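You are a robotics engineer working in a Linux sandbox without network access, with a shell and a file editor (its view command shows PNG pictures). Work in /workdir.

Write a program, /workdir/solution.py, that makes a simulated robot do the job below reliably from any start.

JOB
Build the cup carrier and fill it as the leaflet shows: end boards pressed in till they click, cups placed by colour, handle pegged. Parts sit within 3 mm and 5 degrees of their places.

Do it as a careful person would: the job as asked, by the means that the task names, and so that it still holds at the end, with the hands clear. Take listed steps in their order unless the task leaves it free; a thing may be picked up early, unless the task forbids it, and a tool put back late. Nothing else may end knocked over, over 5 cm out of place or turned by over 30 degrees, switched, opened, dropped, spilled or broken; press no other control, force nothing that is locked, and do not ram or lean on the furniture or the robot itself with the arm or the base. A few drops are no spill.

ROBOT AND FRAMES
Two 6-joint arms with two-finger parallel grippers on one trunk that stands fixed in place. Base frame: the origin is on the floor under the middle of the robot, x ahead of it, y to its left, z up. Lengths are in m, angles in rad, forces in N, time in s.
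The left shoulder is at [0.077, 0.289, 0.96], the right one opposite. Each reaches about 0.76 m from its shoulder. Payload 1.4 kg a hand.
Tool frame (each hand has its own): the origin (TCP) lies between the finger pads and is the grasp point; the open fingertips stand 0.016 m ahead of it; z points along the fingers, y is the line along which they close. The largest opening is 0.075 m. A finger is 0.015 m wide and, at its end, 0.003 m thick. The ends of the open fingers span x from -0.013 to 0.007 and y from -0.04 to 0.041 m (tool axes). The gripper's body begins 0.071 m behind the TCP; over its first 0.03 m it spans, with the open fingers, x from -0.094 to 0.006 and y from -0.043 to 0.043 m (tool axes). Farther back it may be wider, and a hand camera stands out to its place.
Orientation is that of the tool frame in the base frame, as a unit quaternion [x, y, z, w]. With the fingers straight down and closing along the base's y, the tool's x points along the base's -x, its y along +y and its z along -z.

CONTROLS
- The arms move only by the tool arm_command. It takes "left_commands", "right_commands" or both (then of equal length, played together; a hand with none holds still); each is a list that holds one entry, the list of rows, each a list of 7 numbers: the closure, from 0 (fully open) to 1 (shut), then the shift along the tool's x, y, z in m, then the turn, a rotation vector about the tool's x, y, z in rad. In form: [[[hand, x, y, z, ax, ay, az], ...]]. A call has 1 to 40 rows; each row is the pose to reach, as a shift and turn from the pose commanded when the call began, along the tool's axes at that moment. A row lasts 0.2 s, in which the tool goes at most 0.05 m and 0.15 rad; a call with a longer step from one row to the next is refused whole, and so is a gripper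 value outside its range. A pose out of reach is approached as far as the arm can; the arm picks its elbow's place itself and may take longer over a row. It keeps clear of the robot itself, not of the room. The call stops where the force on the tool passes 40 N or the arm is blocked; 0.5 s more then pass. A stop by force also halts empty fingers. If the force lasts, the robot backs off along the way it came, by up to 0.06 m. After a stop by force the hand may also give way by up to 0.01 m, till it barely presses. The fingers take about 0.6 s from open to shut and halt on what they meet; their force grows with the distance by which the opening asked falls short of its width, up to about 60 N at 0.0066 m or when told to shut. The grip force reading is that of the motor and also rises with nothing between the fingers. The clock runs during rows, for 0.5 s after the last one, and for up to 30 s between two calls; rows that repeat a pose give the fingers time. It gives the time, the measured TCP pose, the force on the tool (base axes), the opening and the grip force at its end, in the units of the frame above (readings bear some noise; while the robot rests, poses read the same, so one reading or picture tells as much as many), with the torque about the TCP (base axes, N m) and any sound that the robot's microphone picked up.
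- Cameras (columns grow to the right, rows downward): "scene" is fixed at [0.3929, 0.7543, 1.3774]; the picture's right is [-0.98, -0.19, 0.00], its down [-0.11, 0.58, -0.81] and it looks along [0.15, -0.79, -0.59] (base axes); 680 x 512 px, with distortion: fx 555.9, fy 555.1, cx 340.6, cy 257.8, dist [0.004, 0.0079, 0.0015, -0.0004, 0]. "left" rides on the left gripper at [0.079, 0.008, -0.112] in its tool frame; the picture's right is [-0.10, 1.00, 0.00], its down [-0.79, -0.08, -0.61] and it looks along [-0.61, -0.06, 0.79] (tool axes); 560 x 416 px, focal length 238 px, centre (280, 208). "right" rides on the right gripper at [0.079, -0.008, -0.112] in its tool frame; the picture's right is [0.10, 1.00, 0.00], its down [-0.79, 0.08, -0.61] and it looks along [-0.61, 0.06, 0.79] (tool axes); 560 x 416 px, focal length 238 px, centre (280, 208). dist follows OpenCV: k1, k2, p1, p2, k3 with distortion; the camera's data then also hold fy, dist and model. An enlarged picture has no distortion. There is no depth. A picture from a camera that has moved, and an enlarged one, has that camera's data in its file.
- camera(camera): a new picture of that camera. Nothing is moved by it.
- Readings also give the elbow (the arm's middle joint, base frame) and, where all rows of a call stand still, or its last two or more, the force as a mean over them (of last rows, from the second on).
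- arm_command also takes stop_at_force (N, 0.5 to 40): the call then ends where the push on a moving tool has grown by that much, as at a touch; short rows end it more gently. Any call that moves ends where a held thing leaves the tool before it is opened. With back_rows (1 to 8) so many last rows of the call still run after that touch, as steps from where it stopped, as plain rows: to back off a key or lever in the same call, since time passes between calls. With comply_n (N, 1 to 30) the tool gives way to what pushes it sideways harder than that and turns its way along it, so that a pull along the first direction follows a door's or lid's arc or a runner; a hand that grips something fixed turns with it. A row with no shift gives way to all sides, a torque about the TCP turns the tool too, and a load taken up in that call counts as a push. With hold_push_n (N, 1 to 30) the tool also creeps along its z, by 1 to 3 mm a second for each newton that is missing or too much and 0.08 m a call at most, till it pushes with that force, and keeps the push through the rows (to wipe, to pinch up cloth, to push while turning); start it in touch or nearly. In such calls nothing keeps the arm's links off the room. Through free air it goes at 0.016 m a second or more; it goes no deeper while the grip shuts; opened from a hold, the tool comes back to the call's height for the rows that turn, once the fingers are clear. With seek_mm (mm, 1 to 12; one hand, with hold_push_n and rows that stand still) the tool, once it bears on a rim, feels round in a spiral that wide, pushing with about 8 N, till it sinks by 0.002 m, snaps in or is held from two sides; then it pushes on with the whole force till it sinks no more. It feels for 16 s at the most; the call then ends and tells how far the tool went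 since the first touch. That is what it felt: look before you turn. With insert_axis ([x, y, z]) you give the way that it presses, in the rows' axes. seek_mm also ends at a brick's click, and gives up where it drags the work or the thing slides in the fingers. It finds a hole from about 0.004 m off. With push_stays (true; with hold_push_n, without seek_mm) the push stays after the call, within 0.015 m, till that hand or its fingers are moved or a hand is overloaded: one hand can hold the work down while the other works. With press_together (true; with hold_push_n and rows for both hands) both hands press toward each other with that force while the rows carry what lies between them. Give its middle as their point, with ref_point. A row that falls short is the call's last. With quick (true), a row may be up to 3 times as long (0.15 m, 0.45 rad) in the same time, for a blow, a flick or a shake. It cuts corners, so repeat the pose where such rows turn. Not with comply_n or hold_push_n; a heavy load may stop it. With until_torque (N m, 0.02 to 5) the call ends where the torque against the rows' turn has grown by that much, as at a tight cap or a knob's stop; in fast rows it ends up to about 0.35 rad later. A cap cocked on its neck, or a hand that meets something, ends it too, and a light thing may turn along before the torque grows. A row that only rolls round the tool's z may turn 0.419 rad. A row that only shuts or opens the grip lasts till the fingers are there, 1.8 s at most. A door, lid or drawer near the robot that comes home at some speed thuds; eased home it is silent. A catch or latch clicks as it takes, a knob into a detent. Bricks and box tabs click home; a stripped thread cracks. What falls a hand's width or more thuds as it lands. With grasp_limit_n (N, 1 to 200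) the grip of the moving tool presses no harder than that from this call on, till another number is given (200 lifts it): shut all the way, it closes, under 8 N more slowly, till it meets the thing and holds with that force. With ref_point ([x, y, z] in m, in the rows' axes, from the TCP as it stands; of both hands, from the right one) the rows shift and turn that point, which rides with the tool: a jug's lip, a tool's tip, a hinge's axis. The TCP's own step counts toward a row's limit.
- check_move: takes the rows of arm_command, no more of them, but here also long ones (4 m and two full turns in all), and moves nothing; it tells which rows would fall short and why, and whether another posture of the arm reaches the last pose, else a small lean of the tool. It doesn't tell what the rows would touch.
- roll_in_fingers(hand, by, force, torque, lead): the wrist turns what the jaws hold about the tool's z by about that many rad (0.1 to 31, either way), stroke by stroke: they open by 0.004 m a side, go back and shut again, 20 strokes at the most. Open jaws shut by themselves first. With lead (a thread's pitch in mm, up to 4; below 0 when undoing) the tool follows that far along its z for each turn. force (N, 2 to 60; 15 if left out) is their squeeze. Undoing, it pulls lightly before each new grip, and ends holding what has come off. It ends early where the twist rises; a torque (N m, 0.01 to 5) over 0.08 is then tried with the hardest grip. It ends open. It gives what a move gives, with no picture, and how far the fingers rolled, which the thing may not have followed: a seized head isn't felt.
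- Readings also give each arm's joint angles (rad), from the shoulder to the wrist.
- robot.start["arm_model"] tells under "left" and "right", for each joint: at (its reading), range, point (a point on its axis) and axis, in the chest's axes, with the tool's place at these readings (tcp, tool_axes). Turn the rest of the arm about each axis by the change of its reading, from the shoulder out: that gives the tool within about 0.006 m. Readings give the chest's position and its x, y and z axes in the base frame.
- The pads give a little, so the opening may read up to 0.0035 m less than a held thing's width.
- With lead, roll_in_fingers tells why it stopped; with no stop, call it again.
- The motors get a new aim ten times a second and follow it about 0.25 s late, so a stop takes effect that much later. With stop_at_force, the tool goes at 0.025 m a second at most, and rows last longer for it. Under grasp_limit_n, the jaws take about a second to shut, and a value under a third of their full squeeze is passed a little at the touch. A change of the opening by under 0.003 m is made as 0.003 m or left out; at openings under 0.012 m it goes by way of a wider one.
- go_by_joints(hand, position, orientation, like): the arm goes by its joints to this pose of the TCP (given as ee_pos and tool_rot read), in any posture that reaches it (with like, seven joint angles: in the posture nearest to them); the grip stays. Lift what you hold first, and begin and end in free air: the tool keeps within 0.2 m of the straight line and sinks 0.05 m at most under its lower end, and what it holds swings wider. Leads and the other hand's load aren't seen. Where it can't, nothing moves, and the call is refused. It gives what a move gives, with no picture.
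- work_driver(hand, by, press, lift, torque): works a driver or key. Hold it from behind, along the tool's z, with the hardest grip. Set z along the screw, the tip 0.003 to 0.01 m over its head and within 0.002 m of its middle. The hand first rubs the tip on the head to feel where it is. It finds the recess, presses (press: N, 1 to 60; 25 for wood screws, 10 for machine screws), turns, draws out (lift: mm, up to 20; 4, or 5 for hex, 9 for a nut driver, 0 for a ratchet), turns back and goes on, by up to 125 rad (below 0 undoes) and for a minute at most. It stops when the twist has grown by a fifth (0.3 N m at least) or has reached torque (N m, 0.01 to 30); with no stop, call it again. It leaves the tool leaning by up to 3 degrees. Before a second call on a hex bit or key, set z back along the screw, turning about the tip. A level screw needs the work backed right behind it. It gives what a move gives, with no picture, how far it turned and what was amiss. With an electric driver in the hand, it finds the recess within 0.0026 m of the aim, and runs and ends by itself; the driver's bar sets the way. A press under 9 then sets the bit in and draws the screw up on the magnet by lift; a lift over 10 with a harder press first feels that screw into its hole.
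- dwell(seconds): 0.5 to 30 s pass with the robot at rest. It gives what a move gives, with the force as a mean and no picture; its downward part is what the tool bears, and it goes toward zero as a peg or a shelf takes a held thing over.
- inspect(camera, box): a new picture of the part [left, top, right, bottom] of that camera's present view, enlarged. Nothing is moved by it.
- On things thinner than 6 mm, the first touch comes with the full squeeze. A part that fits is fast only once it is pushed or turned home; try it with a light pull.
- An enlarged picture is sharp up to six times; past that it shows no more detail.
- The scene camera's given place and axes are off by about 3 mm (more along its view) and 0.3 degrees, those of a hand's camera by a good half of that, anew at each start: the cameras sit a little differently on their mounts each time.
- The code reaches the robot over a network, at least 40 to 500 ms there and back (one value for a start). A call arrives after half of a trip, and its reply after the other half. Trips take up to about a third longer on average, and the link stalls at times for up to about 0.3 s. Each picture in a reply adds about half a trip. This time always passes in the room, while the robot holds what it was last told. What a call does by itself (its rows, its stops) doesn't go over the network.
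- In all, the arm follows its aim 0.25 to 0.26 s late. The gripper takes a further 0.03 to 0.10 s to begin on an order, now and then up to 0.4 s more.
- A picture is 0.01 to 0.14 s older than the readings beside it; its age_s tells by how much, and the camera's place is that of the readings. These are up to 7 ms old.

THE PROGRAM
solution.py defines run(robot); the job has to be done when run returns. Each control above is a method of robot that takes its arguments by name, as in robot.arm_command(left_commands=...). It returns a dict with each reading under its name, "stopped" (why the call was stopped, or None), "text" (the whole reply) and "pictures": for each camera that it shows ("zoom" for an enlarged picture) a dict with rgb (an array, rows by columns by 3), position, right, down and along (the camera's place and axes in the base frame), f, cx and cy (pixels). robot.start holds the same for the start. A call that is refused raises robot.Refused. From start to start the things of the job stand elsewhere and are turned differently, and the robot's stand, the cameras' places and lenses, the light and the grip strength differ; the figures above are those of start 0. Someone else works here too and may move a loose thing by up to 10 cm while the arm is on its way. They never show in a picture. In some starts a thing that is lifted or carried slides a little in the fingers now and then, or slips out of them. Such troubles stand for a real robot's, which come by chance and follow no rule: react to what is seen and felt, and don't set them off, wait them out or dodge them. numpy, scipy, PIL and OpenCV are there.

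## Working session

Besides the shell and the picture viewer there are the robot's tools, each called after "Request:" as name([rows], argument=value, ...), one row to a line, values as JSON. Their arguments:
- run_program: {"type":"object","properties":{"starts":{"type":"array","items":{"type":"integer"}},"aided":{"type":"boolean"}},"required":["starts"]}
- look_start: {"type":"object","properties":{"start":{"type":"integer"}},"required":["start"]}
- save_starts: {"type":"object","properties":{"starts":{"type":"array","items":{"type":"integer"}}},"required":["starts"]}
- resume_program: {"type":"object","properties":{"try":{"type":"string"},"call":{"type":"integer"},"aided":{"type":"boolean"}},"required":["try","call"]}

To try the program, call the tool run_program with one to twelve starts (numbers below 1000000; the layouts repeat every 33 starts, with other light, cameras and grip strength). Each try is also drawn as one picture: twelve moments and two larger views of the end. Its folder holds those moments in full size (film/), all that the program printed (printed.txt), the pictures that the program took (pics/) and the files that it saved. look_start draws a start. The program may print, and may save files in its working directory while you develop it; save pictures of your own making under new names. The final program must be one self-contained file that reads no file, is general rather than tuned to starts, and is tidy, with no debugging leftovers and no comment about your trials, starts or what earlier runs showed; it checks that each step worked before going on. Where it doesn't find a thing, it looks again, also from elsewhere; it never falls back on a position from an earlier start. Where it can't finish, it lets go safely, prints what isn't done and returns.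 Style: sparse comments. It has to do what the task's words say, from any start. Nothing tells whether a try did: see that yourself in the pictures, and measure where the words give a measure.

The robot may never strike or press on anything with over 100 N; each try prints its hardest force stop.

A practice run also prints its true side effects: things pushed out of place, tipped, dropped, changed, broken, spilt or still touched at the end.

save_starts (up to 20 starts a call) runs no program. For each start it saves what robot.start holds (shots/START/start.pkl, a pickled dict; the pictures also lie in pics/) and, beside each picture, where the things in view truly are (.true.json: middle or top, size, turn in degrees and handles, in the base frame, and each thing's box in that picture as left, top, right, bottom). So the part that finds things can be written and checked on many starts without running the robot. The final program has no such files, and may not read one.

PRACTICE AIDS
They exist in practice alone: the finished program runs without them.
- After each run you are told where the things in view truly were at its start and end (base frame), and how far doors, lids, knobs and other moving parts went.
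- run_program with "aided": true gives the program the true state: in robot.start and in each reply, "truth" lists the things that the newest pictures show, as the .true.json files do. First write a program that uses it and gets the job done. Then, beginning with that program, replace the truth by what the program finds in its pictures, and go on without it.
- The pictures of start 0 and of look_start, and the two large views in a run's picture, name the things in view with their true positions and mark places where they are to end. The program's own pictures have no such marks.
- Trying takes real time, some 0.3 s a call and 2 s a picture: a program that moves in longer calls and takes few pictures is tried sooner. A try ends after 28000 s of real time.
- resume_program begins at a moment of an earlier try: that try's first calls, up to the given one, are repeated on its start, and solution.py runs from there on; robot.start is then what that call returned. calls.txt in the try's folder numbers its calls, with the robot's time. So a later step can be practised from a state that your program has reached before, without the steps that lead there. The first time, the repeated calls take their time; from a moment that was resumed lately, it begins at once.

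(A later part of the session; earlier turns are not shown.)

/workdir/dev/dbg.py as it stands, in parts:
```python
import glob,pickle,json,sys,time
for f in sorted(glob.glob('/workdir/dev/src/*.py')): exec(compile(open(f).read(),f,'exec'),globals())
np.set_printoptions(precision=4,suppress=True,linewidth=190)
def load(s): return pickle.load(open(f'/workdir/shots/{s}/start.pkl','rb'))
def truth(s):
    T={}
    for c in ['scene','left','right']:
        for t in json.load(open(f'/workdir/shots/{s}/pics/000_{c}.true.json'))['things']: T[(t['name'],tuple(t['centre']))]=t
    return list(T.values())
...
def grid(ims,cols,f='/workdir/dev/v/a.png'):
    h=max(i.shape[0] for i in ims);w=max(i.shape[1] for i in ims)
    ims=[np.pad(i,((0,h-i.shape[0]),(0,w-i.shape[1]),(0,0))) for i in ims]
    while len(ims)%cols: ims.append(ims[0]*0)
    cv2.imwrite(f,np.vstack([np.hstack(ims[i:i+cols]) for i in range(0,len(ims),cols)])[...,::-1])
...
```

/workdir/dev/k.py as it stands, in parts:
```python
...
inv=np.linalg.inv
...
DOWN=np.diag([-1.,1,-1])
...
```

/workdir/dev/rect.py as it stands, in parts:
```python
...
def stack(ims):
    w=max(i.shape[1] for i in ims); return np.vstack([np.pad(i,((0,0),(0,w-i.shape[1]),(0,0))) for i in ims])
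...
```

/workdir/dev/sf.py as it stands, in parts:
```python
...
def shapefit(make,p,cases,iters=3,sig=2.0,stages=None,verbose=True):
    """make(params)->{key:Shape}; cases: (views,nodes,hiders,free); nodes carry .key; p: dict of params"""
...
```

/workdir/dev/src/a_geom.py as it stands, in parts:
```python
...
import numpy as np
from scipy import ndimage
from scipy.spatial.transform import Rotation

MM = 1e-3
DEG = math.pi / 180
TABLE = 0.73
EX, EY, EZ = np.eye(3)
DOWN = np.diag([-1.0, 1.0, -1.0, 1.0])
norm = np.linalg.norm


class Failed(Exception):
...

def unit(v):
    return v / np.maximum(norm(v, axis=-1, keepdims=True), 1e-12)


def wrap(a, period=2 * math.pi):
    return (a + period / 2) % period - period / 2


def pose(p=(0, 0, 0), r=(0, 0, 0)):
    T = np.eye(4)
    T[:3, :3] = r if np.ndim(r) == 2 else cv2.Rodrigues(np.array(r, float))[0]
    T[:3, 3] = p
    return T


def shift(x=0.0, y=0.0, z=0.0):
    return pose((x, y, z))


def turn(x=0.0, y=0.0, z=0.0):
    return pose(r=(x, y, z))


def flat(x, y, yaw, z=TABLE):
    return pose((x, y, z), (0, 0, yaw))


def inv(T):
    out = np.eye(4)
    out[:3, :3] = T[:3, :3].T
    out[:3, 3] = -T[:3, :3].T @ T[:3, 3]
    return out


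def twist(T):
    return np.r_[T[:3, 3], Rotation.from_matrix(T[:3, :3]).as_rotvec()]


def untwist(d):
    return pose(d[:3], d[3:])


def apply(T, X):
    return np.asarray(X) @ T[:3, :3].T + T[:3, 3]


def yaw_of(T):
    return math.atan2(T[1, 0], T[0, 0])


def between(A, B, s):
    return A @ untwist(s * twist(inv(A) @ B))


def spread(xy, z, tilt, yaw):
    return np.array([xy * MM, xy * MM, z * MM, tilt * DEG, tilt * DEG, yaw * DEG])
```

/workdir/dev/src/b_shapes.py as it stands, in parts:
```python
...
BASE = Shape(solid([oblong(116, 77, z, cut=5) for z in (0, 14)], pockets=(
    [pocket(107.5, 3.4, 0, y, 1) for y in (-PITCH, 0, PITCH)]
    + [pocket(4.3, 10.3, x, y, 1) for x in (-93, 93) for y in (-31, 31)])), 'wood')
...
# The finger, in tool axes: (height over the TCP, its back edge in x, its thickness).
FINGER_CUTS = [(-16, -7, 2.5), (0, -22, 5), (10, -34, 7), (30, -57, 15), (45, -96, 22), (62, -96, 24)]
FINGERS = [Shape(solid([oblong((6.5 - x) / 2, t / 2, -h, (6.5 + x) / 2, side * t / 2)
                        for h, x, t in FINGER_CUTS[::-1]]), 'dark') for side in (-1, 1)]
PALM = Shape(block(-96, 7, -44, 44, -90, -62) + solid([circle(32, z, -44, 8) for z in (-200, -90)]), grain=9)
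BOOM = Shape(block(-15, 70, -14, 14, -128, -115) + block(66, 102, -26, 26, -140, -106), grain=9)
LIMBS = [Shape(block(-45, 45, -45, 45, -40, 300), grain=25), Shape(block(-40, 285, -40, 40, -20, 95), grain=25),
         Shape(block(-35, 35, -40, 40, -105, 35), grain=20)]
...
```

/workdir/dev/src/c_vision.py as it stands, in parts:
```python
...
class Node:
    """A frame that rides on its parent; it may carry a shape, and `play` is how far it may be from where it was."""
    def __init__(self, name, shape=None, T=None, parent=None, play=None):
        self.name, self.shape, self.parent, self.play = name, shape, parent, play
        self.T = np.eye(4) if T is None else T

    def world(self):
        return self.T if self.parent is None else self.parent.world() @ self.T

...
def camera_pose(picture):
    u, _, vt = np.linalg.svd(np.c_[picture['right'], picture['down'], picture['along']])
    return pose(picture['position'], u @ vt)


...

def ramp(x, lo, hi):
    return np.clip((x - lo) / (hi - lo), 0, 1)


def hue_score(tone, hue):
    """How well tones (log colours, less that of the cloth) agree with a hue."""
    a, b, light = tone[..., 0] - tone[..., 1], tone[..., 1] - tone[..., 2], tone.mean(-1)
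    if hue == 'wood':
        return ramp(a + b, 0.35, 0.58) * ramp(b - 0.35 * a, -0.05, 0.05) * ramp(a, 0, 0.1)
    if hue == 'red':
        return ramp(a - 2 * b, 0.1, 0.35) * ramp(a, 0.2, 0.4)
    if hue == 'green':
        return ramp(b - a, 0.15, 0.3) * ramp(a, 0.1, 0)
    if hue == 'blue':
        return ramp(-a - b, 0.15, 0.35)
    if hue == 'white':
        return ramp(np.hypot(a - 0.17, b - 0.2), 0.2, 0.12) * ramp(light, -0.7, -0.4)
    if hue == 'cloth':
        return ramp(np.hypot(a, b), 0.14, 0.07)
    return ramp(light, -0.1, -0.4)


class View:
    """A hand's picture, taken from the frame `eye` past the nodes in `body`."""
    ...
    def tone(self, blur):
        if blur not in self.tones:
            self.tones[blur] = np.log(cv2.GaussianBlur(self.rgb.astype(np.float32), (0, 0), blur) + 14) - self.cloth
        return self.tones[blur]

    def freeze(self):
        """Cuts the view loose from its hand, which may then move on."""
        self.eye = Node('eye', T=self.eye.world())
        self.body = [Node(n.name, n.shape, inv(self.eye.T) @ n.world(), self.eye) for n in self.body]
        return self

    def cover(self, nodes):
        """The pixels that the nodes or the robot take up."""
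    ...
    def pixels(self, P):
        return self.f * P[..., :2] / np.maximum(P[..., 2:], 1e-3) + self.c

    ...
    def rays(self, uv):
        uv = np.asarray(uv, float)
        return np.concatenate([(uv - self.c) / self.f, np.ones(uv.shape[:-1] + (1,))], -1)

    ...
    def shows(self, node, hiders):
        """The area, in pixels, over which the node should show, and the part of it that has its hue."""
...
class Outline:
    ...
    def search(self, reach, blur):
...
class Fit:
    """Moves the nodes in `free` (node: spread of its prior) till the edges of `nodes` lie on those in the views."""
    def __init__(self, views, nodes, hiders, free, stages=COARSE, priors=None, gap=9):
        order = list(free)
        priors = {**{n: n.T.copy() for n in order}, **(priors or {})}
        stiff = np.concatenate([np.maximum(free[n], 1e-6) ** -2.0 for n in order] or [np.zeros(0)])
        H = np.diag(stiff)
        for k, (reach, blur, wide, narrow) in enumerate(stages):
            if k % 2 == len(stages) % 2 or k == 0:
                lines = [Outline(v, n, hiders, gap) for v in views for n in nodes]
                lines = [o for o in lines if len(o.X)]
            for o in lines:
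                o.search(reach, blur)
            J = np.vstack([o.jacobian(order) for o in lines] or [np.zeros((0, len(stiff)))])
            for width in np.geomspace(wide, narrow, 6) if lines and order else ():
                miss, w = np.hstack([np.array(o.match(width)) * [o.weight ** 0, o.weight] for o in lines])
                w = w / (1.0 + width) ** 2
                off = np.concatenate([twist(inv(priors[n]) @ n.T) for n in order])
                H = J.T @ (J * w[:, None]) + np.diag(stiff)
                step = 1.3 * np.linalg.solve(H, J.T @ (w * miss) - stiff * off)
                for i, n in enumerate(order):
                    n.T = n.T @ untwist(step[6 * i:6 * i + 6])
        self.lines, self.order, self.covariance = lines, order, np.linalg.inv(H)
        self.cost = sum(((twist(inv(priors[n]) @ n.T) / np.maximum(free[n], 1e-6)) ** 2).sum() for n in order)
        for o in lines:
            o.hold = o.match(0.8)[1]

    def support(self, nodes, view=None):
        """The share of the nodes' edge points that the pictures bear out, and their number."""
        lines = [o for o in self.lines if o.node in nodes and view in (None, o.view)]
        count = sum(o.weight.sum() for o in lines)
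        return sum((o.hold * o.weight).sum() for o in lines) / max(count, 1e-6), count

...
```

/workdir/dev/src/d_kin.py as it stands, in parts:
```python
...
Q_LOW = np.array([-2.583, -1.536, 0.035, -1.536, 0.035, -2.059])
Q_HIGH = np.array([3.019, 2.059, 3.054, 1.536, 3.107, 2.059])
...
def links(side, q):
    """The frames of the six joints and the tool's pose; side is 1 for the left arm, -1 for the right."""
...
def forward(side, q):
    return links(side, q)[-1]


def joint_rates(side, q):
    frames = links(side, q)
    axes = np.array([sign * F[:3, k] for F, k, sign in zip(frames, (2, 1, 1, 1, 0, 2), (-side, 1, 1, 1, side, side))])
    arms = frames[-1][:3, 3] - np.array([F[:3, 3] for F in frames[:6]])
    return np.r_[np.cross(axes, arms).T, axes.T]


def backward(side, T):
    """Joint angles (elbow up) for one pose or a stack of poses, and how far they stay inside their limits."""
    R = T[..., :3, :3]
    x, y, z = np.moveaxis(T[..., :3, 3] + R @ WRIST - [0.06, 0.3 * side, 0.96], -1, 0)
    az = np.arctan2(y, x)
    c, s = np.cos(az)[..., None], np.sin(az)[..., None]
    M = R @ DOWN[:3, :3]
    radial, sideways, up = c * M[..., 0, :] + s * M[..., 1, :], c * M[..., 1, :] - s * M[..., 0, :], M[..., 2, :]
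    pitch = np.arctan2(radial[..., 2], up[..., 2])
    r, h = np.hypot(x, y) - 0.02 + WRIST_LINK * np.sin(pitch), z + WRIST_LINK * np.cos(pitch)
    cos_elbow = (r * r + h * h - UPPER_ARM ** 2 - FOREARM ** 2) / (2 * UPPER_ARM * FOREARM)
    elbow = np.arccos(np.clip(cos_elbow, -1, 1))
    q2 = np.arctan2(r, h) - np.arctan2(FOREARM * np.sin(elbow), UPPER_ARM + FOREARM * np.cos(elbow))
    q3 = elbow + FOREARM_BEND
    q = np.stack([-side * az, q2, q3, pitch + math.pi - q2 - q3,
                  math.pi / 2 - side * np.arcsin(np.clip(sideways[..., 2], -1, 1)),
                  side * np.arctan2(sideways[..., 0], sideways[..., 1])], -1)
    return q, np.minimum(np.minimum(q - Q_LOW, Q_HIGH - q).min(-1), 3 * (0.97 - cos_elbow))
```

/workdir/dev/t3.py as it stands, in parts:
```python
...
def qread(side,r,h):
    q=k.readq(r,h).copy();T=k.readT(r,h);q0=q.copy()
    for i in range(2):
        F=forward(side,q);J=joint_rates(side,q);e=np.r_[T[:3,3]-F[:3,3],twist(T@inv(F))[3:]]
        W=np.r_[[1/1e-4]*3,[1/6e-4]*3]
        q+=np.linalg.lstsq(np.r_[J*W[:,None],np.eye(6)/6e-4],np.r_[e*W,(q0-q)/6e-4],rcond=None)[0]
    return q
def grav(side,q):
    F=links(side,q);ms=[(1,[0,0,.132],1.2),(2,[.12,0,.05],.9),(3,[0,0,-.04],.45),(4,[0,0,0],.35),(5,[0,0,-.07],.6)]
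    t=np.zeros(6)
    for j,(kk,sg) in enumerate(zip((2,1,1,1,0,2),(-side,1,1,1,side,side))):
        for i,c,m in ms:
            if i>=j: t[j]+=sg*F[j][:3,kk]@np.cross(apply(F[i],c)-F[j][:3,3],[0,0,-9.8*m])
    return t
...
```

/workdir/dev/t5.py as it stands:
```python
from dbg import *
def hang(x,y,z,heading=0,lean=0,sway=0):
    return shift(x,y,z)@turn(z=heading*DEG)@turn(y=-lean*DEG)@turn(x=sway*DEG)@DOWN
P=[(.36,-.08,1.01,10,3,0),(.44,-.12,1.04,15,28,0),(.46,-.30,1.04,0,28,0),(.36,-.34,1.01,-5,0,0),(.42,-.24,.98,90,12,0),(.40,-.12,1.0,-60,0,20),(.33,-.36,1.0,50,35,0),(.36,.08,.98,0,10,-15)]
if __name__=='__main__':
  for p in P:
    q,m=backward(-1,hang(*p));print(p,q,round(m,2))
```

```bash
cd /workdir/dev; cat > t9.py <<'E'
from dbg import *
import k,os
from t3 import qread,grav
from scipy.optimize import least_squares
ALL=np.array([[.1,-.7],[.95,.7]])
SS=(1,0,3,5,12,14,15,16,21,28)
if not os.path.exists('obs.pkl'):
  R={}
  for s in SS:
    st,out=pickle.load(open(f'../runs/011_start{s}/z.pkl','rb'));R[s]=[]
    for i,o in enumerate(out[:14]):
        h=o['h'];side=1 if h=='left' else -1;q=qread(side,o['r'],h);tool=Node('t',T=forward(side,q))
        if i%7==0: prev=backward(side,shift(.28,.48*side,1)@DOWN)[0]
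        N=[Node('f',FINGERS[i],shift(y=q_*.0375),tool) for i,q_ in enumerate((-1,1))]+[Node('p',PALM,parent=tool)]
        eye=Node('e',T=camera_pose(o['p']));v=View(o['p'],eye,N);b=Node('b',BASE);C=inv(tool.T)@eye.T
        e=search([v],b,[b],[],ALL,.014,math.pi,spread(15,15,4,5),3)
        if e>.7:
            v.freeze();f=Fit([v],[b],[b],{v.eye:spread(20,20,3,3)},FINE)
            R[s].append(dict(side=side,q=q,dir=np.sign(q-prev),C=C,E=v.eye.T,B=b.T,cov=f.covariance,e=e))
        prev=q
  pickle.dump(R,open('obs.pkl','wb'))
R=pickle.load(open('obs.pkl','rb'))
def solve(O,lash,flex,verbose=False):
    B0=O[0]['B'];B0=flat(B0[0,3],B0[1,3],yaw_of(B0))
    for o in O:
        B=o['B']@(turn(z=math.pi) if o['B'][:2,0]@B0[:2,0]<0 else np.eye(4));o['M']=inv(B)@o['E']
        o['L']=np.linalg.cholesky(np.linalg.inv(o['cov']*.3+np.diag([4e-4]*3+[1.2e-3]*3)**2)).T;o['g']=grav(o['side'],o['q'])
    C={s:untwist(np.mean([twist(o['C']) for o in O if o['side']==s],0)) for s in(1,-1)}
    sp=np.r_[[.004]*3,[.005]*3,[.01,.015,.015,.04,.04,.04],[.0015]*3,[.002]*3,flex,lash]
    def err(x,w=True):
        e=[];B=B0@flat(*x[-3:],0)
        for o in O:
            p=x[:30] if o['side']>0 else x[30:60];p=p*sp
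            E=untwist(p[:6])@forward(o['side'],o['q']+p[6:12]+p[18:24]*o['g']-p[24:30]*o['dir'])@C[o['side']]@untwist(p[12:18])
            d=twist(inv(B@o['M'])@E);e.append(o['L']@d if w else d)
        return np.r_[np.ravel(e),x[:60]] if w else np.array(e)
    s=least_squares(err,np.zeros(63),loss='soft_l1',f_scale=2.5)
    J=s.jac;return s.x,sp,s.cost+.5*np.linalg.slogdet(J.T@J)[1],B0@flat(*s.x[-3:],0),(err(s.x)[:-60].reshape(-1,6)**2).sum(1)
if __name__=='__main__':
  X=[]
  for s in SS:
    x,sp,c,B,chi=solve(R[s],[.003]*6,[.002,.002,.003,.01,.01,.01]);X+=[x[:30]*sp,x[30:60]*sp]
    tr=[t for t in truth(s) if t['name']=='carrier base'][0];print(s,round(c,1),(B[:2,3]-tr['centre'][:2])*1e3,round(wrap(yaw_of(B)/DEG-tr['yaw'],180),1),chi.round(0))
  X=np.array(X)*1e3
  for n,i in(('frame',0),('off',6),('mount',12),('flex',18),('lash',24)):print(n,X[:,i:i+6].mean(0).round(2),X[:,i:i+6].std(0).round(2))
  pickle.dump(X,open('X.pkl','wb'));print(X[:,24:30].round(1)[:8])
E
time python3 t9.py
```

```text
1 117.8 [-2.7173  4.5177] 0.2 [ 1.  2.  3.  2.  3.  1.  3.  4. 18.  4.  2.  3.  3.]
0 123.8 [ 5.1087 -0.4464] 0.1 [ 1.  2.  2.  2.  1.  2.  7.  3.  4.  7.  3.  3.  2. 10.]
3 137.2 [-1.6522  5.3435] 0.5 [ 2.  3.  5.  3.  5. 10. 15.  7.  7.  6.  5.  3.  6.]
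5 3321.6 [-0.8909  3.394 ] -0.9 [     6.      1.      4.      2.      2.      3.      3. 431436.     16.      7.      9.      7.   1070.     10.]
12 111.4 [-8.2707  7.4921] 0.4 [2. 2. 5. 4. 5. 3. 1. 4. 4. 6. 6. 1.]
14 111.8 [-2.2905 -0.7722] -0.7 [ 5.  5.  3.  5.  1.  1. 25.  5.  5.  4.]
15 119.0 [-11.4086   4.826 ] -0.3 [4. 3. 2. 4. 2. 4. 3. 3. 7. 5. 5. 2. 2.]
16 123.3 [-14.5935   0.9678] 0.5 [ 2.  7.  7. 10.  1.  3. 19.  3.  6. 11.  2.]
21 212.7 [-3.8751 -2.0745] 0.7 [  8.   2. 583.   6.   3.   3.   3.   3.   1.   5.   2.   6.   2.   9.]
28 408.0 [-20.8128  -9.8022] -0.6 [   5.    5.   10.    4.    2.    2.    7.    1.    4.   17.   12. 4549.]
frame [ 0.   -0.    0.34 -0.88 -8.87 -0.  ] [4.   2.37 1.34 4.61 5.   0.91]
off [ 0.58  8.76 -2.32 -5.    6.14 -5.76] [ 8.46  8.83  5.09 37.07 22.77 38.72]
mount [-0.27 -0.45 -0.02 -1.05 -0.65 -0.41] [1.21 1.46 1.17 1.34 1.05 0.71]
flex [-0.    0.68  0.29  3.33 -2.04 -0.  ] [0.   0.9  1.04 8.96 6.36 0.  ]
lash [ 2.05  2.    0.52 -0.08  0.8  -1.23] [ 1.07  1.33  1.11  0.91  1.26 10.34]
[[  2.7   1.6   1.5   0.9   0.8   0.7]
 [  3.1   2.1   0.8  -0.2   0.3   1.2]
 [  1.9   2.2   0.7  -0.7  -0.1   0.4]
 [  1.6   2.    0.6  -0.8   1.4   0.3]
 [  2.2   2.    1.3  -0.4  -0.9   0.3]
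 [  3.    2.6   1.8  -0.1  -0.1   1.7]
 [  2.    2.7   0.8  -0.9   1.8   2.1]
 [  2.2   6.7   1.4   3.4  -0.9 -45.9]]
real	6m3.274s
user	5m36.488s
sys	0m15.719s
```

```bash
cd /workdir
cd dev; cat > t10.py <<'E'
from t5 import *
import k
from t3 import qread
P=[(.35,-.10,1.01,10,6,0),(.44,-.12,1.04,15,28,0),(.46,-.30,1.04,0,28,0),(.36,-.34,1.01,-5,0,0),(.42,-.24,.98,90,12,0),(.40,-.12,1.0,-60,0,20),(.33,-.36,1.0,50,35,0)]
A=[];B=[]
for s in (1,0,3,5,12,14,15,16,21,28):
    st,out=pickle.load(open(f'../runs/011_start{s}/z.pkl','rb'));L=[];D=[]
    for i,o in enumerate(out[:14]):
        h=o['h'];side=1 if h=='left' else -1;q=qread(side,o['r'],h);x,y,z,hd,ln,sw=P[i%7]
        qc=backward(side,hang(x,-side*y,z,-side*hd,ln,-side*sw))[0]
        if i%7==0: prev=backward(side,shift(.28,.48*side,1)@DOWN)[0]
        L.append(qc-q);D.append(np.sign(qc-prev)*(abs(qc-prev)>.04));prev=qc
        A.append(qc-q);B.append(joint_rates(side,q).T@np.r_[o['r'][h+'_mean force'] if h+'_mean force' in o['r'] else o['r'][h+'_ft_force'],o['r'][h+'_ft_torque']])
    L=np.array(L)*1e3;D=np.array(D)
    for sl in (slice(0,7),slice(7,14)):
        l,d=L[sl],D[sl];p=(l*(d>0)).sum(0)/(d>0).sum(0);m=(l*(d<0)).sum(0)/(d<0).sum(0)
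        if s in(1,0,3,5,28):print(s,'half',((p-m)/2).round(1),'mid',((p+m)/2).round(1),'sd',np.sqrt((((l-np.where(d>0,p,m))*(d!=0))**2).sum(0)/5).round(1))
A=np.array(A);B=np.array(B)
print('K',(A*B).sum(0)/(A*A).sum(0),[round(np.corrcoef(A[:,j],B[:,j])[0,1],2) for j in range(6)])
print(out[0]['r']['text'])
E
python3 t10.py
```

```text
1 half [2.7 9.4 6.2 6.8 8.2 8.1] mid [-0.1 -1.8  1.7 -0.4 -1.  -2.2] sd [2.4 3.8 2.8 5.4 3.7 2.3]
1 half [ 3.3 12.2  7.7  5.9  8.1  4.7] mid [ 0.2 -0.4 -1.2  2.5 -1.5 -1.5] sd [3.8 3.3 2.  1.5 3.3 0.7]
0 half [ 1.7 11.3 11.5  7.   7.6  5.5] mid [-0.3 -1.2 -3.3 -0.1 -0.8 -0.4] sd [1.8 2.2 0.7 2.2 2.8 2.8]
0 half [ 0.8 12.1  8.2  6.4  8.5  6.7] mid [-0.2 -1.9 -1.2  0.9 -0.3  1.1] sd [2.4 3.5 2.7 2.6 2.  0.8]
3 half [ 2.7 12.1 12.   3.   9.4  5.1] mid [-0.8 -1.1 -4.7 -0.1 -1.1 -1. ] sd [3.3 4.2 0.6 3.1 4.2 2.1]
3 half [ 2.6 10.6  7.9  6.2  8.9  7.1] mid [ 0.2 -1.9 -0.7 -1.7  0.3  0.4] sd [2.2 1.9 2.2 1.3 3.5 3.8]
5 half [ 1.7 10.3  5.6  6.9  9.   8.2] mid [-0.4 -1.   2.5 -0.7 -0.  -0.6] sd [2.1 3.9 3.3 2.6 1.  2.4]
5 half [ 2.  13.   9.7  4.8  7.   4.4] mid [ 0.6 -2.6  1.   1.1 -0.6 -0.3] sd [3.1 2.5 2.7 1.2 2.3 1. ]
28 half [ 1.7 12.5  6.6  6.1  6.4  7.6] mid [ 0.1 -2.5  4.8 -1.1 -1.1  1.1] sd [3.3 3.8 1.8 3.  2.8 3.6]
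28 half [ 1.  10.2  8.8  6.7  8.2  4.3] mid [-0.7 -2.2  0.7 -2.1 -2.4 -0.8] sd [2.5 3.1 2.  2.2 1.6 0.5]
K [-12.3806   5.8568 -40.6989  21.2536  -0.2955  -0.9105] [np.float64(-0.5), np.float64(0.45), np.float64(-0.78), np.float64(0.51), np.float64(-0.05), np.float64(-0.08)]
time_s: 5.7
left_ee_pos: [0.349, 0.0991, 1.0118]
left_tool_rot: [0.091, 0.994, -0.009, 0.053]
left_ft_force: [-0.9, -0.3, 0.2]
left_mean force: [-0.8, 0.51, -0.53]
left_ft_torque: [-0.03, 0.04, -0.04]
left_grip_width: 0.0751
left_gripper_force: 0.0
left_joint angles: [0.574, 0.389, 0.0, 1.215, 1.433, 1.604, 0.391]
left_elbow: [0.1611, 0.2351, 1.204]
right_ee_pos: [0.2821, -0.4829, 1.0011]
right_tool_rot: [0.001, 1.0, -0.007, 0.003]
right_ft_force: [0.8, -0.3, 0.1]
right_mean force: [0.55, -0.13, 0.42]
right_ft_torque: [0.02, -0.04, -0.04]
right_grip_width: 0.0751
right_gripper_force: 0.0
right_joint angles: [-0.599, 0.187, 0.0, 1.538, 1.407, 1.58, -0.597]
right_elbow: [0.117, -0.3391, 1.2191]
chest position: [-0.0, -0.0001, 0.96]
chest axes: [[1.0, 0.0, 0.0], [0.0, 1.0, 0.0], [0.0, 0.0, 1.0]]
```

```bash
cd /workdir/dev; python3 - <<'E'
p='src/a_geom.py';s=open(p).read()
s=s.replace("from scipy import ndimage\n","from scipy import ndimage\nfrom scipy.optimize import least_squares\nfrom scipy.spatial import cKDTree\n")
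s=s.replace('''def inv(T):
    out = np.eye(4)
    out[:3, :3] = T[:3, :3].T
    out[:3, 3] = -T[:3, :3].T @ T[:3, 3]
    return out
''','''def hanging(x, y, z, heading=0.0, lean=0.0, sway=0.0):
    """A tool pose with the fingers down; angles in degrees, a lean takes the fingertips toward the heading."""
    return flat(x, y, heading * DEG, z) @ turn(y=-lean * DEG) @ turn(x=sway * DEG) @ DOWN
''')
s=s.replace("norm = np.linalg.norm\n","norm, inv = np.linalg.norm, np.linalg.inv\n")
s=s.replace('''def unit(v):''','''def ramp(x, lo, hi):
    return np.clip((x - lo) / (hi - lo), 0, 1)


def unit(v):''')
open(p,'w').write(s)
p='src/c_vision.py';s=open(p).read()
s=s.replace('''def ramp(x, lo, hi):
    return np.clip((x - lo) / (hi - lo), 0, 1)


''','')
s=s.replace('''        self.name, self.shape, self.parent, self.play = name, shape, parent, play
        self.T = np.eye(4) if T is None else T
''','''        self.name, self.shape, self.parent, self.play = name, shape, parent, play
        self.T = np.eye(4) if T is None else T
        self.seat = None
''')
s=s.replace("priors = {**{n: n.T.copy() for n in order}, **(priors or {})}","priors = {**{n: n.T if n.seat is None else n.seat for n in order}, **(priors or {})}")
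s=s.replace("if k % 2 == len(stages) % 2 or k == 0:","if k in (0, len(stages) - 2):")
open(p,'w').write(s)
p='src/d_kin.py';s=open(p).read()
s=s.replace("def backward(side, T):","def backward(side, T, offsets=0.0):").replace("sideways[..., 1])], -1)\n","sideways[..., 1])], -1) - offsets\n")
open(p,'w').write(s)
p='src/b_shapes.py';s=open(p).read()
s=s.replace("FINGER_CUTS = [(-16, -7, 2.5), (0, -22, 5), (10, -34, 7), (30, -57, 15), (45, -96, 22), (62, -96, 24)]","FINGER_CUTS = [(-16, -5, 3), (0, -19, 6), (10, -29, 8), (30, -60, 16), (45, -96, 23), (62, -96, 25)]")
s=s.replace("for h, x, t in FINGER_CUTS[::-1]]), 'dark') for side in (-1, 1)]","for h, x, t in FINGER_CUTS[::-1]])) for side in (-1, 1)]")
open(p,'w').write(s)
p='src/c_vision.py';s=open(p).read()
s=s.replace('''    if hue == 'cloth':
        return ramp(np.hypot(a, b), 0.14, 0.07)
    return ramp(light, -0.1, -0.4)
''','''    if hue == 'dark':
        return ramp(light, -0.1, -0.4)
    return ramp(np.hypot(a, b), 0.14, 0.07)
''')
open(p,'w').write(s)
E
cat > src/e_find.py <<'E'
# ---------------------------------------------------------------- finding things on the table

CELL = 2 * MM
ANYWHERE = np.array([[0.1, -0.76], [1.0, 0.76]])


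def lattice(bounds):
    return np.stack(np.meshgrid(*(np.arange(lo, hi, CELL) for lo, hi in bounds.T), indexing='ij'), -1)


def overhead(views, hue, spots, z, known):
    """A map of the level z: 1 where the views show the hue, -1 where they show another, 0 where unseen."""
    total, weight = np.zeros((2,) + spots.shape[:2], np.float32)
    for view in views:
        T = inv(view.eye.world())
        P = (spots @ T[:3, :2].T + (T[:3, 2] * z + T[:3, 3])).astype(np.float32)
        uv = view.pixels(P).astype(np.float32)
        free = 1 - view.cover(known).astype(np.float32)
        score = (2 * hue_score(view.tone(0.7), hue) - 1) * free
        w = (P[..., 2] > 0.05) * (0.4 / norm(P, axis=-1)) ** 3
        total += w * cv2.remap(score.astype(np.float32), uv, None, cv2.INTER_LINEAR)
        weight += w * cv2.remap(free, uv, None, cv2.INTER_LINEAR)
    return total / (weight + 0.02)


def table_bounds(views):
    spots = lattice(ANYWHERE)
    cloth = ndimage.binary_opening(overhead(views, 'cloth', spots, TABLE, []) > 0.3, np.ones((7, 7)))
    labels, count = ndimage.label(cloth)
    if not count:
        raise Failed('the table is not in sight')
    sizes = np.bincount(labels.ravel())[1:]
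    return np.percentile(spots[np.isin(labels, 1 + np.flatnonzero(sizes > 0.3 * sizes.max()))], [0.2, 99.8], axis=0)


def footprint(root, nodes):
    quads = np.vstack([apply(inv(root.world()) @ n.world(), n.shape.quads) for n in nodes])[..., 1::-1] / CELL
    half = int(norm(quads, axis=-1).max()) + 7
    inner = np.zeros((2 * half + 1,) * 2, np.uint8)
    for quad in np.round((quads + half) * 16).astype(np.int32):
        cv2.fillConvexPoly(inner, quad, 1, shift=4)
    inner = ndimage.binary_fill_holes(inner)
    away = ndimage.distance_transform_edt(~inner)
    ring = (away > 1) & (away < 5.5)
    return (inner / inner.sum() - 0.7 * ring / ring.sum()).astype(np.float32), half


def likely_places(views, root, nodes, known, bounds, level, period):
    """Poses on the table at which the nodes' footprint stands out, best first."""
    template, half = footprint(root, nodes)
    spots = lattice(bounds + [[-half * CELL], [half * CELL]])
    seen = overhead(views, nodes[0].shape.hue, spots, TABLE + level, known)
    best, yaws = np.full((2,) + seen.shape, -1, np.float32)
    for yaw in np.arange(0, period + 1e-6, min(2.5 / half, 0.26)):
        M = cv2.getRotationMatrix2D((half, half), yaw / DEG, 1)
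        score = cv2.filter2D(seen, -1, cv2.warpAffine(template, M, template.shape))
        yaws[score > best] = yaw
        best = np.maximum(best, score)
    best[((spots < bounds[0]) | (spots > bounds[1])).any(-1)] = -1
    while best.max() > 0.35:
        k = np.unravel_index(best.argmax(), best.shape)
        yield flat(*spots[k], yaws[k])
        best[norm(spots - spots[k], axis=-1) < 0.014] = -1


def evidence(views, nodes, hiders, fit):
    """From 0 to 1: how well edges and hues bear the nodes out."""
    area, hue = np.sum([v.shows(n, hiders) for v in views for n in nodes], 0)
    share, count = fit.support(nodes)
    return share * min(1, 1.25 * hue / (area + 1e-6)) * count / (count + 2)


def search(views, root, nodes, known, bounds, level, period, play=spread(8, 0, 0, 5), count=5):
    """Puts `root` where the views show its nodes best, and tells the evidence for that."""
    best = 0.0, root.T
    hiders = known + nodes
    for place in itertools.islice(likely_places(views, root, nodes, known, bounds, level, period), count):
        for yaw in (0, math.pi)[:1 + (period > math.pi)]:
            root.T = place @ turn(z=yaw)
            chosen = sorted(views, key=lambda v: -v.shows(nodes[len(nodes) // 2], hiders)[0])[:4]
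            fit = Fit(chosen, nodes, hiders, {root: play})
            best = max(best, (evidence(chosen, nodes, hiders, fit), root.T), key=lambda b: b[0])
    root.T = best[1]
    return best[0]
E
cat > src/f_hand.py <<'E'
# ---------------------------------------------------------------- one arm with its hand and camera

OPEN = 0.075
LASH = np.array([2.1, 2.0, 0.8, 0.0, 0.9, 0.8]) * 1e-3
STIFFNESS = np.array([80.0, 80, 80, 20, 20, 20])
ERRORS = np.r_[[0.003] * 3, 0.007, 0.007, 0.003, 0.01, 0.015, 0.015, [0.04] * 3, [0.0014] * 3, [0.002] * 3]


class Stopped(Failed):
    pass


class Hand:
    """Keeps the tool's true pose, from the readings and what the pictures showed to be amiss with them."""

    def __init__(self, robot, name, side):
        self.robot, self.name, self.side = robot, name, side
        self.tool = Node(name, play=spread(2.5, 2.5, 0.4, 0.4))
        self.eye = Node('camera', parent=self.tool)
        self.fingers = [Node('finger', shape, parent=self.tool) for shape in FINGERS]
        self.gripper = self.fingers + [Node('palm', shape, parent=self.tool) for shape in (PALM, BOOM)]
        self.limbs = [Node('limb', shape) for shape in LIMBS]
        self.body = self.gripper + self.limbs
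        self.frame, self.offsets, self.slack = np.eye(4), np.zeros(6), np.eye(4)
        self.way, self.push = np.zeros(6), np.zeros(3)
        self.lag = np.outer([-1, 1], [5.0, 13, 9, 6, 9, 7]) * 1e-3
        self.closure, self.load, self.cloth = 0.0, None, None
        self.read(robot.start)
        self.goal, self.aim = self.q, self.tool.T
        self.picture = robot.start['pictures'][name]
        self.mount = self.eye.T = inv(self.tool.T) @ camera_pose(self.picture)

    def set_errors(self, errors):
        errors, shoulder = errors * ERRORS, shift(0.06, 0.3 * self.side, 0.96)
        self.frame, self.offsets = shoulder @ untwist(errors[:6]) @ inv(shoulder), errors[6:12]
        self.eye.T = self.mount @ untwist(errors[12:])

    def pose_at(self, q):
        return self.frame @ forward(self.side, q + self.offsets) @ self.slack

    def joints_for(self, T):
        return backward(self.side, inv(self.frame) @ T @ inv(self.slack), self.offsets)

    def limbs_at(self, q):
        return [self.frame @ F for F in links(self.side, q + self.offsets)[1:4]]

    def read(self, reply):
        """The joint readings are coarse, so the tool's pose is used to sharpen them."""
        q = np.delete(reply[self.name + '_joint angles'], 2)
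        T = pose(reply[self.name + '_ee_pos'], Rotation.from_quat(reply[self.name + '_tool_rot']).as_matrix())
        F, weight = forward(self.side, q), np.array([6, 6, 6, 1, 1, 1])
        miss = np.r_[T[:3, 3] - F[:3, 3], twist(T @ inv(F))[3:]]
        J = joint_rates(self.side, q) * weight[:, None]
        self.q = q + np.linalg.solve(J.T @ J + np.eye(6), J.T @ (miss * weight)) - LASH * self.way
        self.width = float(reply[self.name + '_grip_width'])
        self.force = np.array(reply[self.name + '_ft_force'])
        self.refresh()

    def refresh(self):
        self.tool.T = self.pose_at(self.q)
        for finger, side in zip(self.fingers, (-1, 1)):
            finger.T = shift(y=side * self.width / 2)
        for limb, T in zip(self.limbs, self.limbs_at(self.q)):
            limb.T = T

    def trust(self):
        """Takes the tool's pose, as a fit has left it, for the true one."""
        self.slack = self.slack @ inv(self.pose_at(self.q)) @ self.tool.T

    def hull(self, width):
        return np.vstack([FINGERS[0].dots - EY * width / 2, FINGERS[1].dots + EY * width / 2, PALM.dots, BOOM.dots])

    def jump(self, T):
        """Goes by the robot's own path to a pose as it is read; for free air only."""
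        q = backward(self.side, T)[0]
        self.way = np.where(abs(q - self.goal) > 0.03, np.sign(q - self.goal), self.way)
        self.read(self.robot.go_by_joints(hand=self.name, position=T[:3, 3].tolist(), like=np.insert(q, 2, 0).tolist(),
                                          orientation=Rotation.from_matrix(T[:3, :3]).as_quat().tolist()))
        self.goal, self.aim = q, T

    def send(self, poses, **options):
        rows, last, text = [], self.aim, ''
        for T in poses:
            step = twist(inv(last) @ T)
            n = int(max(norm(step[:3]) / 0.048, norm(step[3:]) / 0.14)) + 1
            rows += [between(last, T, (k + 1) / n) for k in range(n)]
            last = T
        for k in range(0, len(rows), 40):
            chunk = [[self.closure, *twist(inv(self.aim) @ T).tolist()] for T in rows[k:k + 40]]
            reply = self.robot.arm_command(**{self.name + '_commands': [chunk]}, **options)
            self.aim = rows[k:k + 40][-1]
            self.read(reply)
            text += reply['text']
            spy_reply(self, reply)  #DBG
            if reply['stopped']:
                self.goal, self.aim, self.push = self.q, forward(self.side, self.q), np.zeros(3)
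                raise Stopped(f'the {self.name} arm was stopped: {reply["stopped"]}')
        return text

    def drive(self, path, pace=1.0, push=(0, 0, 0), free=True):
        """Eases the joints along a path, leading them by what friction holds back and by what `push` (N) needs."""
        path = np.vstack([self.goal, path])
        path = np.vstack([path[0]] + [np.linspace(a, b, int(abs(b - a).max() / 0.05) + 2)[1:]
                                      for a, b in zip(path, path[1:])])
        poses = [forward(self.side, q) for q in path]
        steps = np.array([twist(inv(a) @ b) for a, b in zip(poses, poses[1:])])
        effort = np.r_[0, np.cumsum(np.maximum(norm(steps[:, :3], axis=1) / 0.035, norm(steps[:, 3:], axis=1) / 0.1)
                                    + 1e-9)] / pace
        u = np.linspace(0, 1, int(max(1.5 * effort[-1], norm(push - self.push) / 2.5)) + 4)[1:]
        u = u * u * (3 - 2 * u)
        rows = np.array([np.interp(u * effort[-1], effort, column) for column in path.T]).T
        aims, run = [], np.zeros(6)
        for q, change, s in zip(rows, np.diff(np.vstack([self.goal, rows]), axis=0), u):
            self.way = np.clip(self.way + change / 1e-3, -1, 1)
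            run = np.where(run * change >= 0, run, 0) + change
            lead = self.lag.mean(0) + self.way * (self.lag[1] - self.lag[0]) / 2
            torque = joint_rates(self.side, q)[:3].T @ (self.push + s * (push - self.push))
            aims.append(forward(self.side, np.clip(q + lead + torque / STIFFNESS, Q_LOW + 0.004, Q_HIGH - 0.004)))
        self.goal, self.push = path[-1], np.array(push, float)
        text = self.send(aims)
        if free:
            for row, way in zip(self.lag, (-1, 1)):
                row += 0.6 * np.clip(self.goal - self.q, -0.012, 0.012) * (way * run > 0.006)
        return text

    def straight(self, T):
        start = self.pose_at(self.goal)
        count = int(norm(T[:3, 3] - start[:3, 3]) / 0.01) + 1
        q = self.joints_for(np.array([between(start, T, (k + 1) / count) for k in range(count)]))[0]
        return np.clip(q, Q_LOW, Q_HIGH)

    def slide(self, T, pace=0.3, **options):
        return self.drive(self.straight(T), pace, **options)

    def settle(self, T, onward):
        """Comes to T with every joint already turning the way that it must go for a shift `onward`."""
        q = self.joints_for(T)[0]
        way = np.where(self.joints_for(pose(onward) @ T)[0] > q, 1, -1)
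        self.drive(np.clip([q - way * [0.010, 0.016, 0.014, 0.014, 0.012, 0.012], q], Q_LOW, Q_HIGH), 0.25)

    def relax(self):
        self.drive(self.q, free=False)

    def open(self, width):
        self.closure = float(np.clip(1 - width / OPEN, 0, 1))
        return self.send([self.aim] * 2)

    def view(self, focus=None):
        """A picture, enlarged about the points `focus` as far as the camera has them in view."""
        p = self.picture
        size = np.array(p['rgb'].shape[1::-1])
        P = apply(inv(self.eye.world()), np.zeros((0, 3)) if focus is None else focus)
        uv = np.clip(p['f'] * P[:, :2] / np.maximum(P[:, 2:], 0.02) + [p['cx'], p['cy']], 0, size)
        part = max((np.ptp(uv, axis=0) + 24) / size) if len(uv) else 1
        if part > 0.9:
            picture = self.robot.camera(camera=self.name)['pictures'][self.name]
        else:
            half = max(part, 0.22) * size / 2
            middle = np.clip((uv.min(0) + uv.max(0)) / 2, half, size - half)
            box = np.round(np.r_[middle - half, middle + half]).astype(int).tolist()
            picture = self.robot.inspect(camera=self.name, box=box)['pictures']['zoom']
        view = View(picture, self.eye, self.gripper[:3], self.cloth)
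        self.cloth = view.cloth
        return view
E
cat > src/g_survey.py <<'E'
# ---------------------------------------------------------------- the first look round

SURVEY = [(0.35, 0.10, 1.01, -10, 6, 0), (0.44, 0.12, 1.04, -15, 28, 0), (0.46, 0.30, 1.04, 0, 28, 0),
          (0.36, 0.34, 1.01, 5, 0, 0), (0.42, 0.24, 0.98, -90, 12, 0), (0.40, 0.12, 1.0, 60, 0, -20),
          (0.33, 0.36, 1.0, -50, 35, 0)]
PARKED = (0.28, 0.48, 1.0, 0, 0, 0)


def stance(hand, numbers):
    return hanging(*np.multiply(numbers, [1, hand.side, 1, hand.side, 1, hand.side]))


def calibrate(hands, base, sightings):
    """Fits the arms' errors and the base's place to sightings (hand, joints, camera pose from the base, doubt)."""
    start = base.T
    weights = [np.linalg.cholesky(inv(0.3 * doubt + np.diag(spread(0.4, 0.4, 0.07, 0.07) ** 2))).T
               for *_, doubt in sightings]

    def misses(x):
        for hand, errors in zip(hands, x[3:].reshape(2, -1)):
            hand.set_errors(errors)
        base.T = start @ flat(*x[:3] * 0.03, 0)
        return np.r_[np.concatenate([keep * W @ twist(inv(base.T @ seen) @ hand.pose_at(q) @ hand.eye.T)
                                     for (hand, q, seen, _), W, keep in zip(sightings, weights, kept)]), x]

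    kept, x = np.ones(len(sightings)), np.zeros(3 + 2 * len(ERRORS))
    while True:
        x = least_squares(misses, x, method='lm', ftol=1e-3).x
        errors = norm(misses(x)[:-len(x)].reshape(-1, 6), axis=1)
        spy('calibration', errors.round(1), round(x @ x))  #DBG
        if errors.max() < 6:
            return kept.sum(), x @ x
        kept[errors.argmax()] = 0


def sighting(hand, q, view, base):
    fit = Fit([view], [base], [base], {view.eye: spread(15, 15, 2, 2)})
    if evidence([view], [base], [base], fit) > 0.65 and fit.support([base])[1] > 40:
        return [(hand, q, inv(base.T) @ view.eye.T, fit.covariance)]
    return []


def survey(hands, base):
    """Takes pictures all over the table, and learns from the base in them how each arm is off."""
    shots, sightings = [], []
    for hand in hands:
        hand.slack = np.eye(4)
        hand.jump(stance(hand, PARKED))
    for hand in hands:
        for numbers in SURVEY:
            hand.jump(stance(hand, numbers))
            shots.append((hand, hand.q, hand.view().freeze()))
        hand.jump(stance(hand, PARKED))
    for hand in hands:
        for _, q, view in (shot for shot in shots if shot[0] is hand):
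            found = Node('base', BASE)
            if search([view], found, [found], [], ANYWHERE * [0.8, 0.45], 0.014, math.pi, spread(15, 15, 4, 5), 3) > 0.75:
                if not sightings:
                    base.T = flat(*found.T[:2, 3], yaw_of(found.T))
                found.T = found.T @ turn(z=0 if found.T[:, 0] @ base.T[:, 0] > 0 else math.pi)
                sightings += sighting(hand, q, view, found)
            if sum(s[0] is hand for s in sightings) > 1:
                break
    for final in (False, False, True):
        if len({s[0] for s in sightings}) < 2:
            return None
        kept, strain = calibrate(hands, base, sightings)
        for hand, q, view in shots:
            view.eye.T = hand.pose_at(q) @ hand.eye.T
        if not final:
            sightings = [s for shot in shots for s in sighting(*shot, base)]
    for hand in hands:
        hand.refresh()
    fair = kept >= max(7, len(sightings) - 2) and strain < 90 and min(
        sum(s[0] is hand for s in sightings) for hand in hands) > 2
    return [view for *_, view in shots] if fair else None
E
cat > spy.py <<'E'
import os,time,pickle
def spy(*a): print('  .',*a,flush=True)
def spy_reply(hand,reply): pass
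E
sed -i 's#^for f in sorted(glob#exec(open("/workdir/dev/spy.py").read())\nfor f in sorted(glob#' dbg.py
cat > t11.py <<'E'
from dbg import *
class Fake:
    def __init__(s,n): s.start,s.out=pickle.load(open(f'/workdir/runs/011_start{n}/z.pkl','rb'));s.i=-1
    def go_by_joints(s,hand,position,**k):
        if abs(position[1])>.45: return s.start
        s.i+=1;return s.out[s.i]['r']
    def camera(s,camera): return {'pictures':{camera:s.out[s.i]['p']}}
SS=(1,0,3,5,12,14,15,16,21,28)
if __name__=='__main__':
  for n in SS[int(sys.argv[1])::2]:
    t=time.time();r=Fake(n);H=[Hand(r,'left',1),Hand(r,'right',-1)];b=Node('base',BASE)
    V=survey(H,b);tr=[t for t in truth(n) if t['name']=='carrier base'][0]
    print(n,V is not None,(b.T[:2,3]-tr['centre'][:2])*1e3,round(wrap(yaw_of(b.T)/DEG-tr['yaw'],180),1),round(time.time()-t),table_bounds(V).ravel() if V else None)
    pickle.dump((b.T,[(v.eye.T,[(x.T) for x in v.body],v.cloth) for v in V or []]),open(f'sv{n}.pkl','wb'))
E
export OMP_NUM_THREADS=1 OPENBLAS_NUM_THREADS=1; (python3 t11.py 0 > /tmp/o0 2>&1 & python3 t11.py 1 > /tmp/o1 2>&1; wait); cat /tmp/o0 /tmp/o1 | grep -v '^  \.' ; grep -B3 -h '^28\|^14' /tmp/o1 /tmp/o0
```

```text
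1 True [ 3.2786 -2.3409] -0.2 7 [ 0.314 -0.572  0.984  0.474]
3 True [11.6578  6.6759] 0.8 10 [ 0.322 -0.612  0.994  0.438]
12 True [-2.2528  6.853 ] 0.6 10 [ 0.206 -0.512  0.882  0.538]
15 True [-1.8927 -1.3752] -0.7 12 [ 0.31  -0.52   0.978  0.526]
21 True [0.7778 9.2631] 1.6 8 [ 0.356 -0.508  0.996  0.542]
0 True [12.2494 -0.5048] 0.3 9 [ 0.324 -0.57   0.992  0.478]
5 True [ 9.7273 -6.2647] -0.9 8 [ 0.316 -0.48   0.988  0.572]
14 True [ 3.9991 -2.5827] -0.6 9 [ 0.218 -0.472  0.89   0.576]
16 True [-8.2238  1.9936] 0.3 14 [ 0.304 -0.564  0.968  0.48 ]
28 True [-4.2101  0.8401] 1.2 7 [ 0.162 -0.518  0.836  0.532]
  . calibration [1.1 1.4 2.1 5.1] 4
  . calibration [1.8 0.9 1.7 1.7 0.9 1.2 1.5 1.7 1.4 1.4 0.9 1.6] 15
  . calibration [2.2 0.7 1.8 1.8 2.5 1.  1.6 1.3 1.7 1.5 0.9 1.5] 16
14 True [ 3.9991 -2.5827] -0.6 9 [ 0.218 -0.472  0.89   0.576]
--
  . calibration [1.9 1.9 1.  1.5] 15
  . calibration [2.1 2.2 2.3 2.4 1.5 1.2 2.9 1.  1.2 1.  1.9 1.3 1.3] 28
  . calibration [2.1 2.1 2.2 2.4 1.4 1.3 2.6 0.9 1.2 1.  1.9 1.2 1.4] 29
28 True [-4.2101  0.8401] 1.2 7 [ 0.162 -0.518  0.836  0.532]
```

```bash
cd /workdir/dev; cat > t12.py <<'E'
from sf import *
from t11 import Fake,SS
def views(n):
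    r=Fake(n);B,L=pickle.load(open(f'sv{n}.pkl','rb'));V=[]
    for o,(T,body,cl) in zip(r.out,L):
        e=Node('e',T=T);V.append(View(o['p'],e,[Node('g',s,t,e) for s,t in zip(FINGERS+[PALM],body)],cl))
    return Node('base',BASE,B),V
if __name__=='__main__':
    b,V=views(21)
    def tri(*obs):
        A=np.zeros((3,3));c=np.zeros(3)
        for i,u in obs:
            T=V[i].eye.T;d=unit(T[:3,:3]@V[i].rays(u));M=np.eye(3)-np.outer(d,d);A+=M;c+=M@T[:3,3]
        return np.linalg.solve(A,c)
    print(tri((8,(165,125)),(9,(290,144)),(10,(304,262))),tri((8,(333,173)),(9,(461,162)),(10,(467,267))),tri((8,(306,272)),(13,(197,231))),tri((9,(282,264)),(13,(124,273))))
    ims=[]
    for n in (21,14):
        b,V=views(n);sp=lattice(np.array([[.15,-.6],[1,.58]]))
        for hue,z in(('wood',.778),('white',.745),('blue',.802)):
            ims.append(np.repeat((127+127*overhead(V,hue,sp,z,[b]))[::-1,::-1,None],3,2).astype(np.uint8))
    grid([cv2.resize(i,None,fx=.75,fy=.75) for i in ims],3)
E
python3 t12.py
```

```text
[ 0.8263 -0.2534  0.7226] [0.8064 0.1889 0.7249] [1.5662 0.4981 0.8234] [ 0.6855 -0.2704  1.051 ]
```

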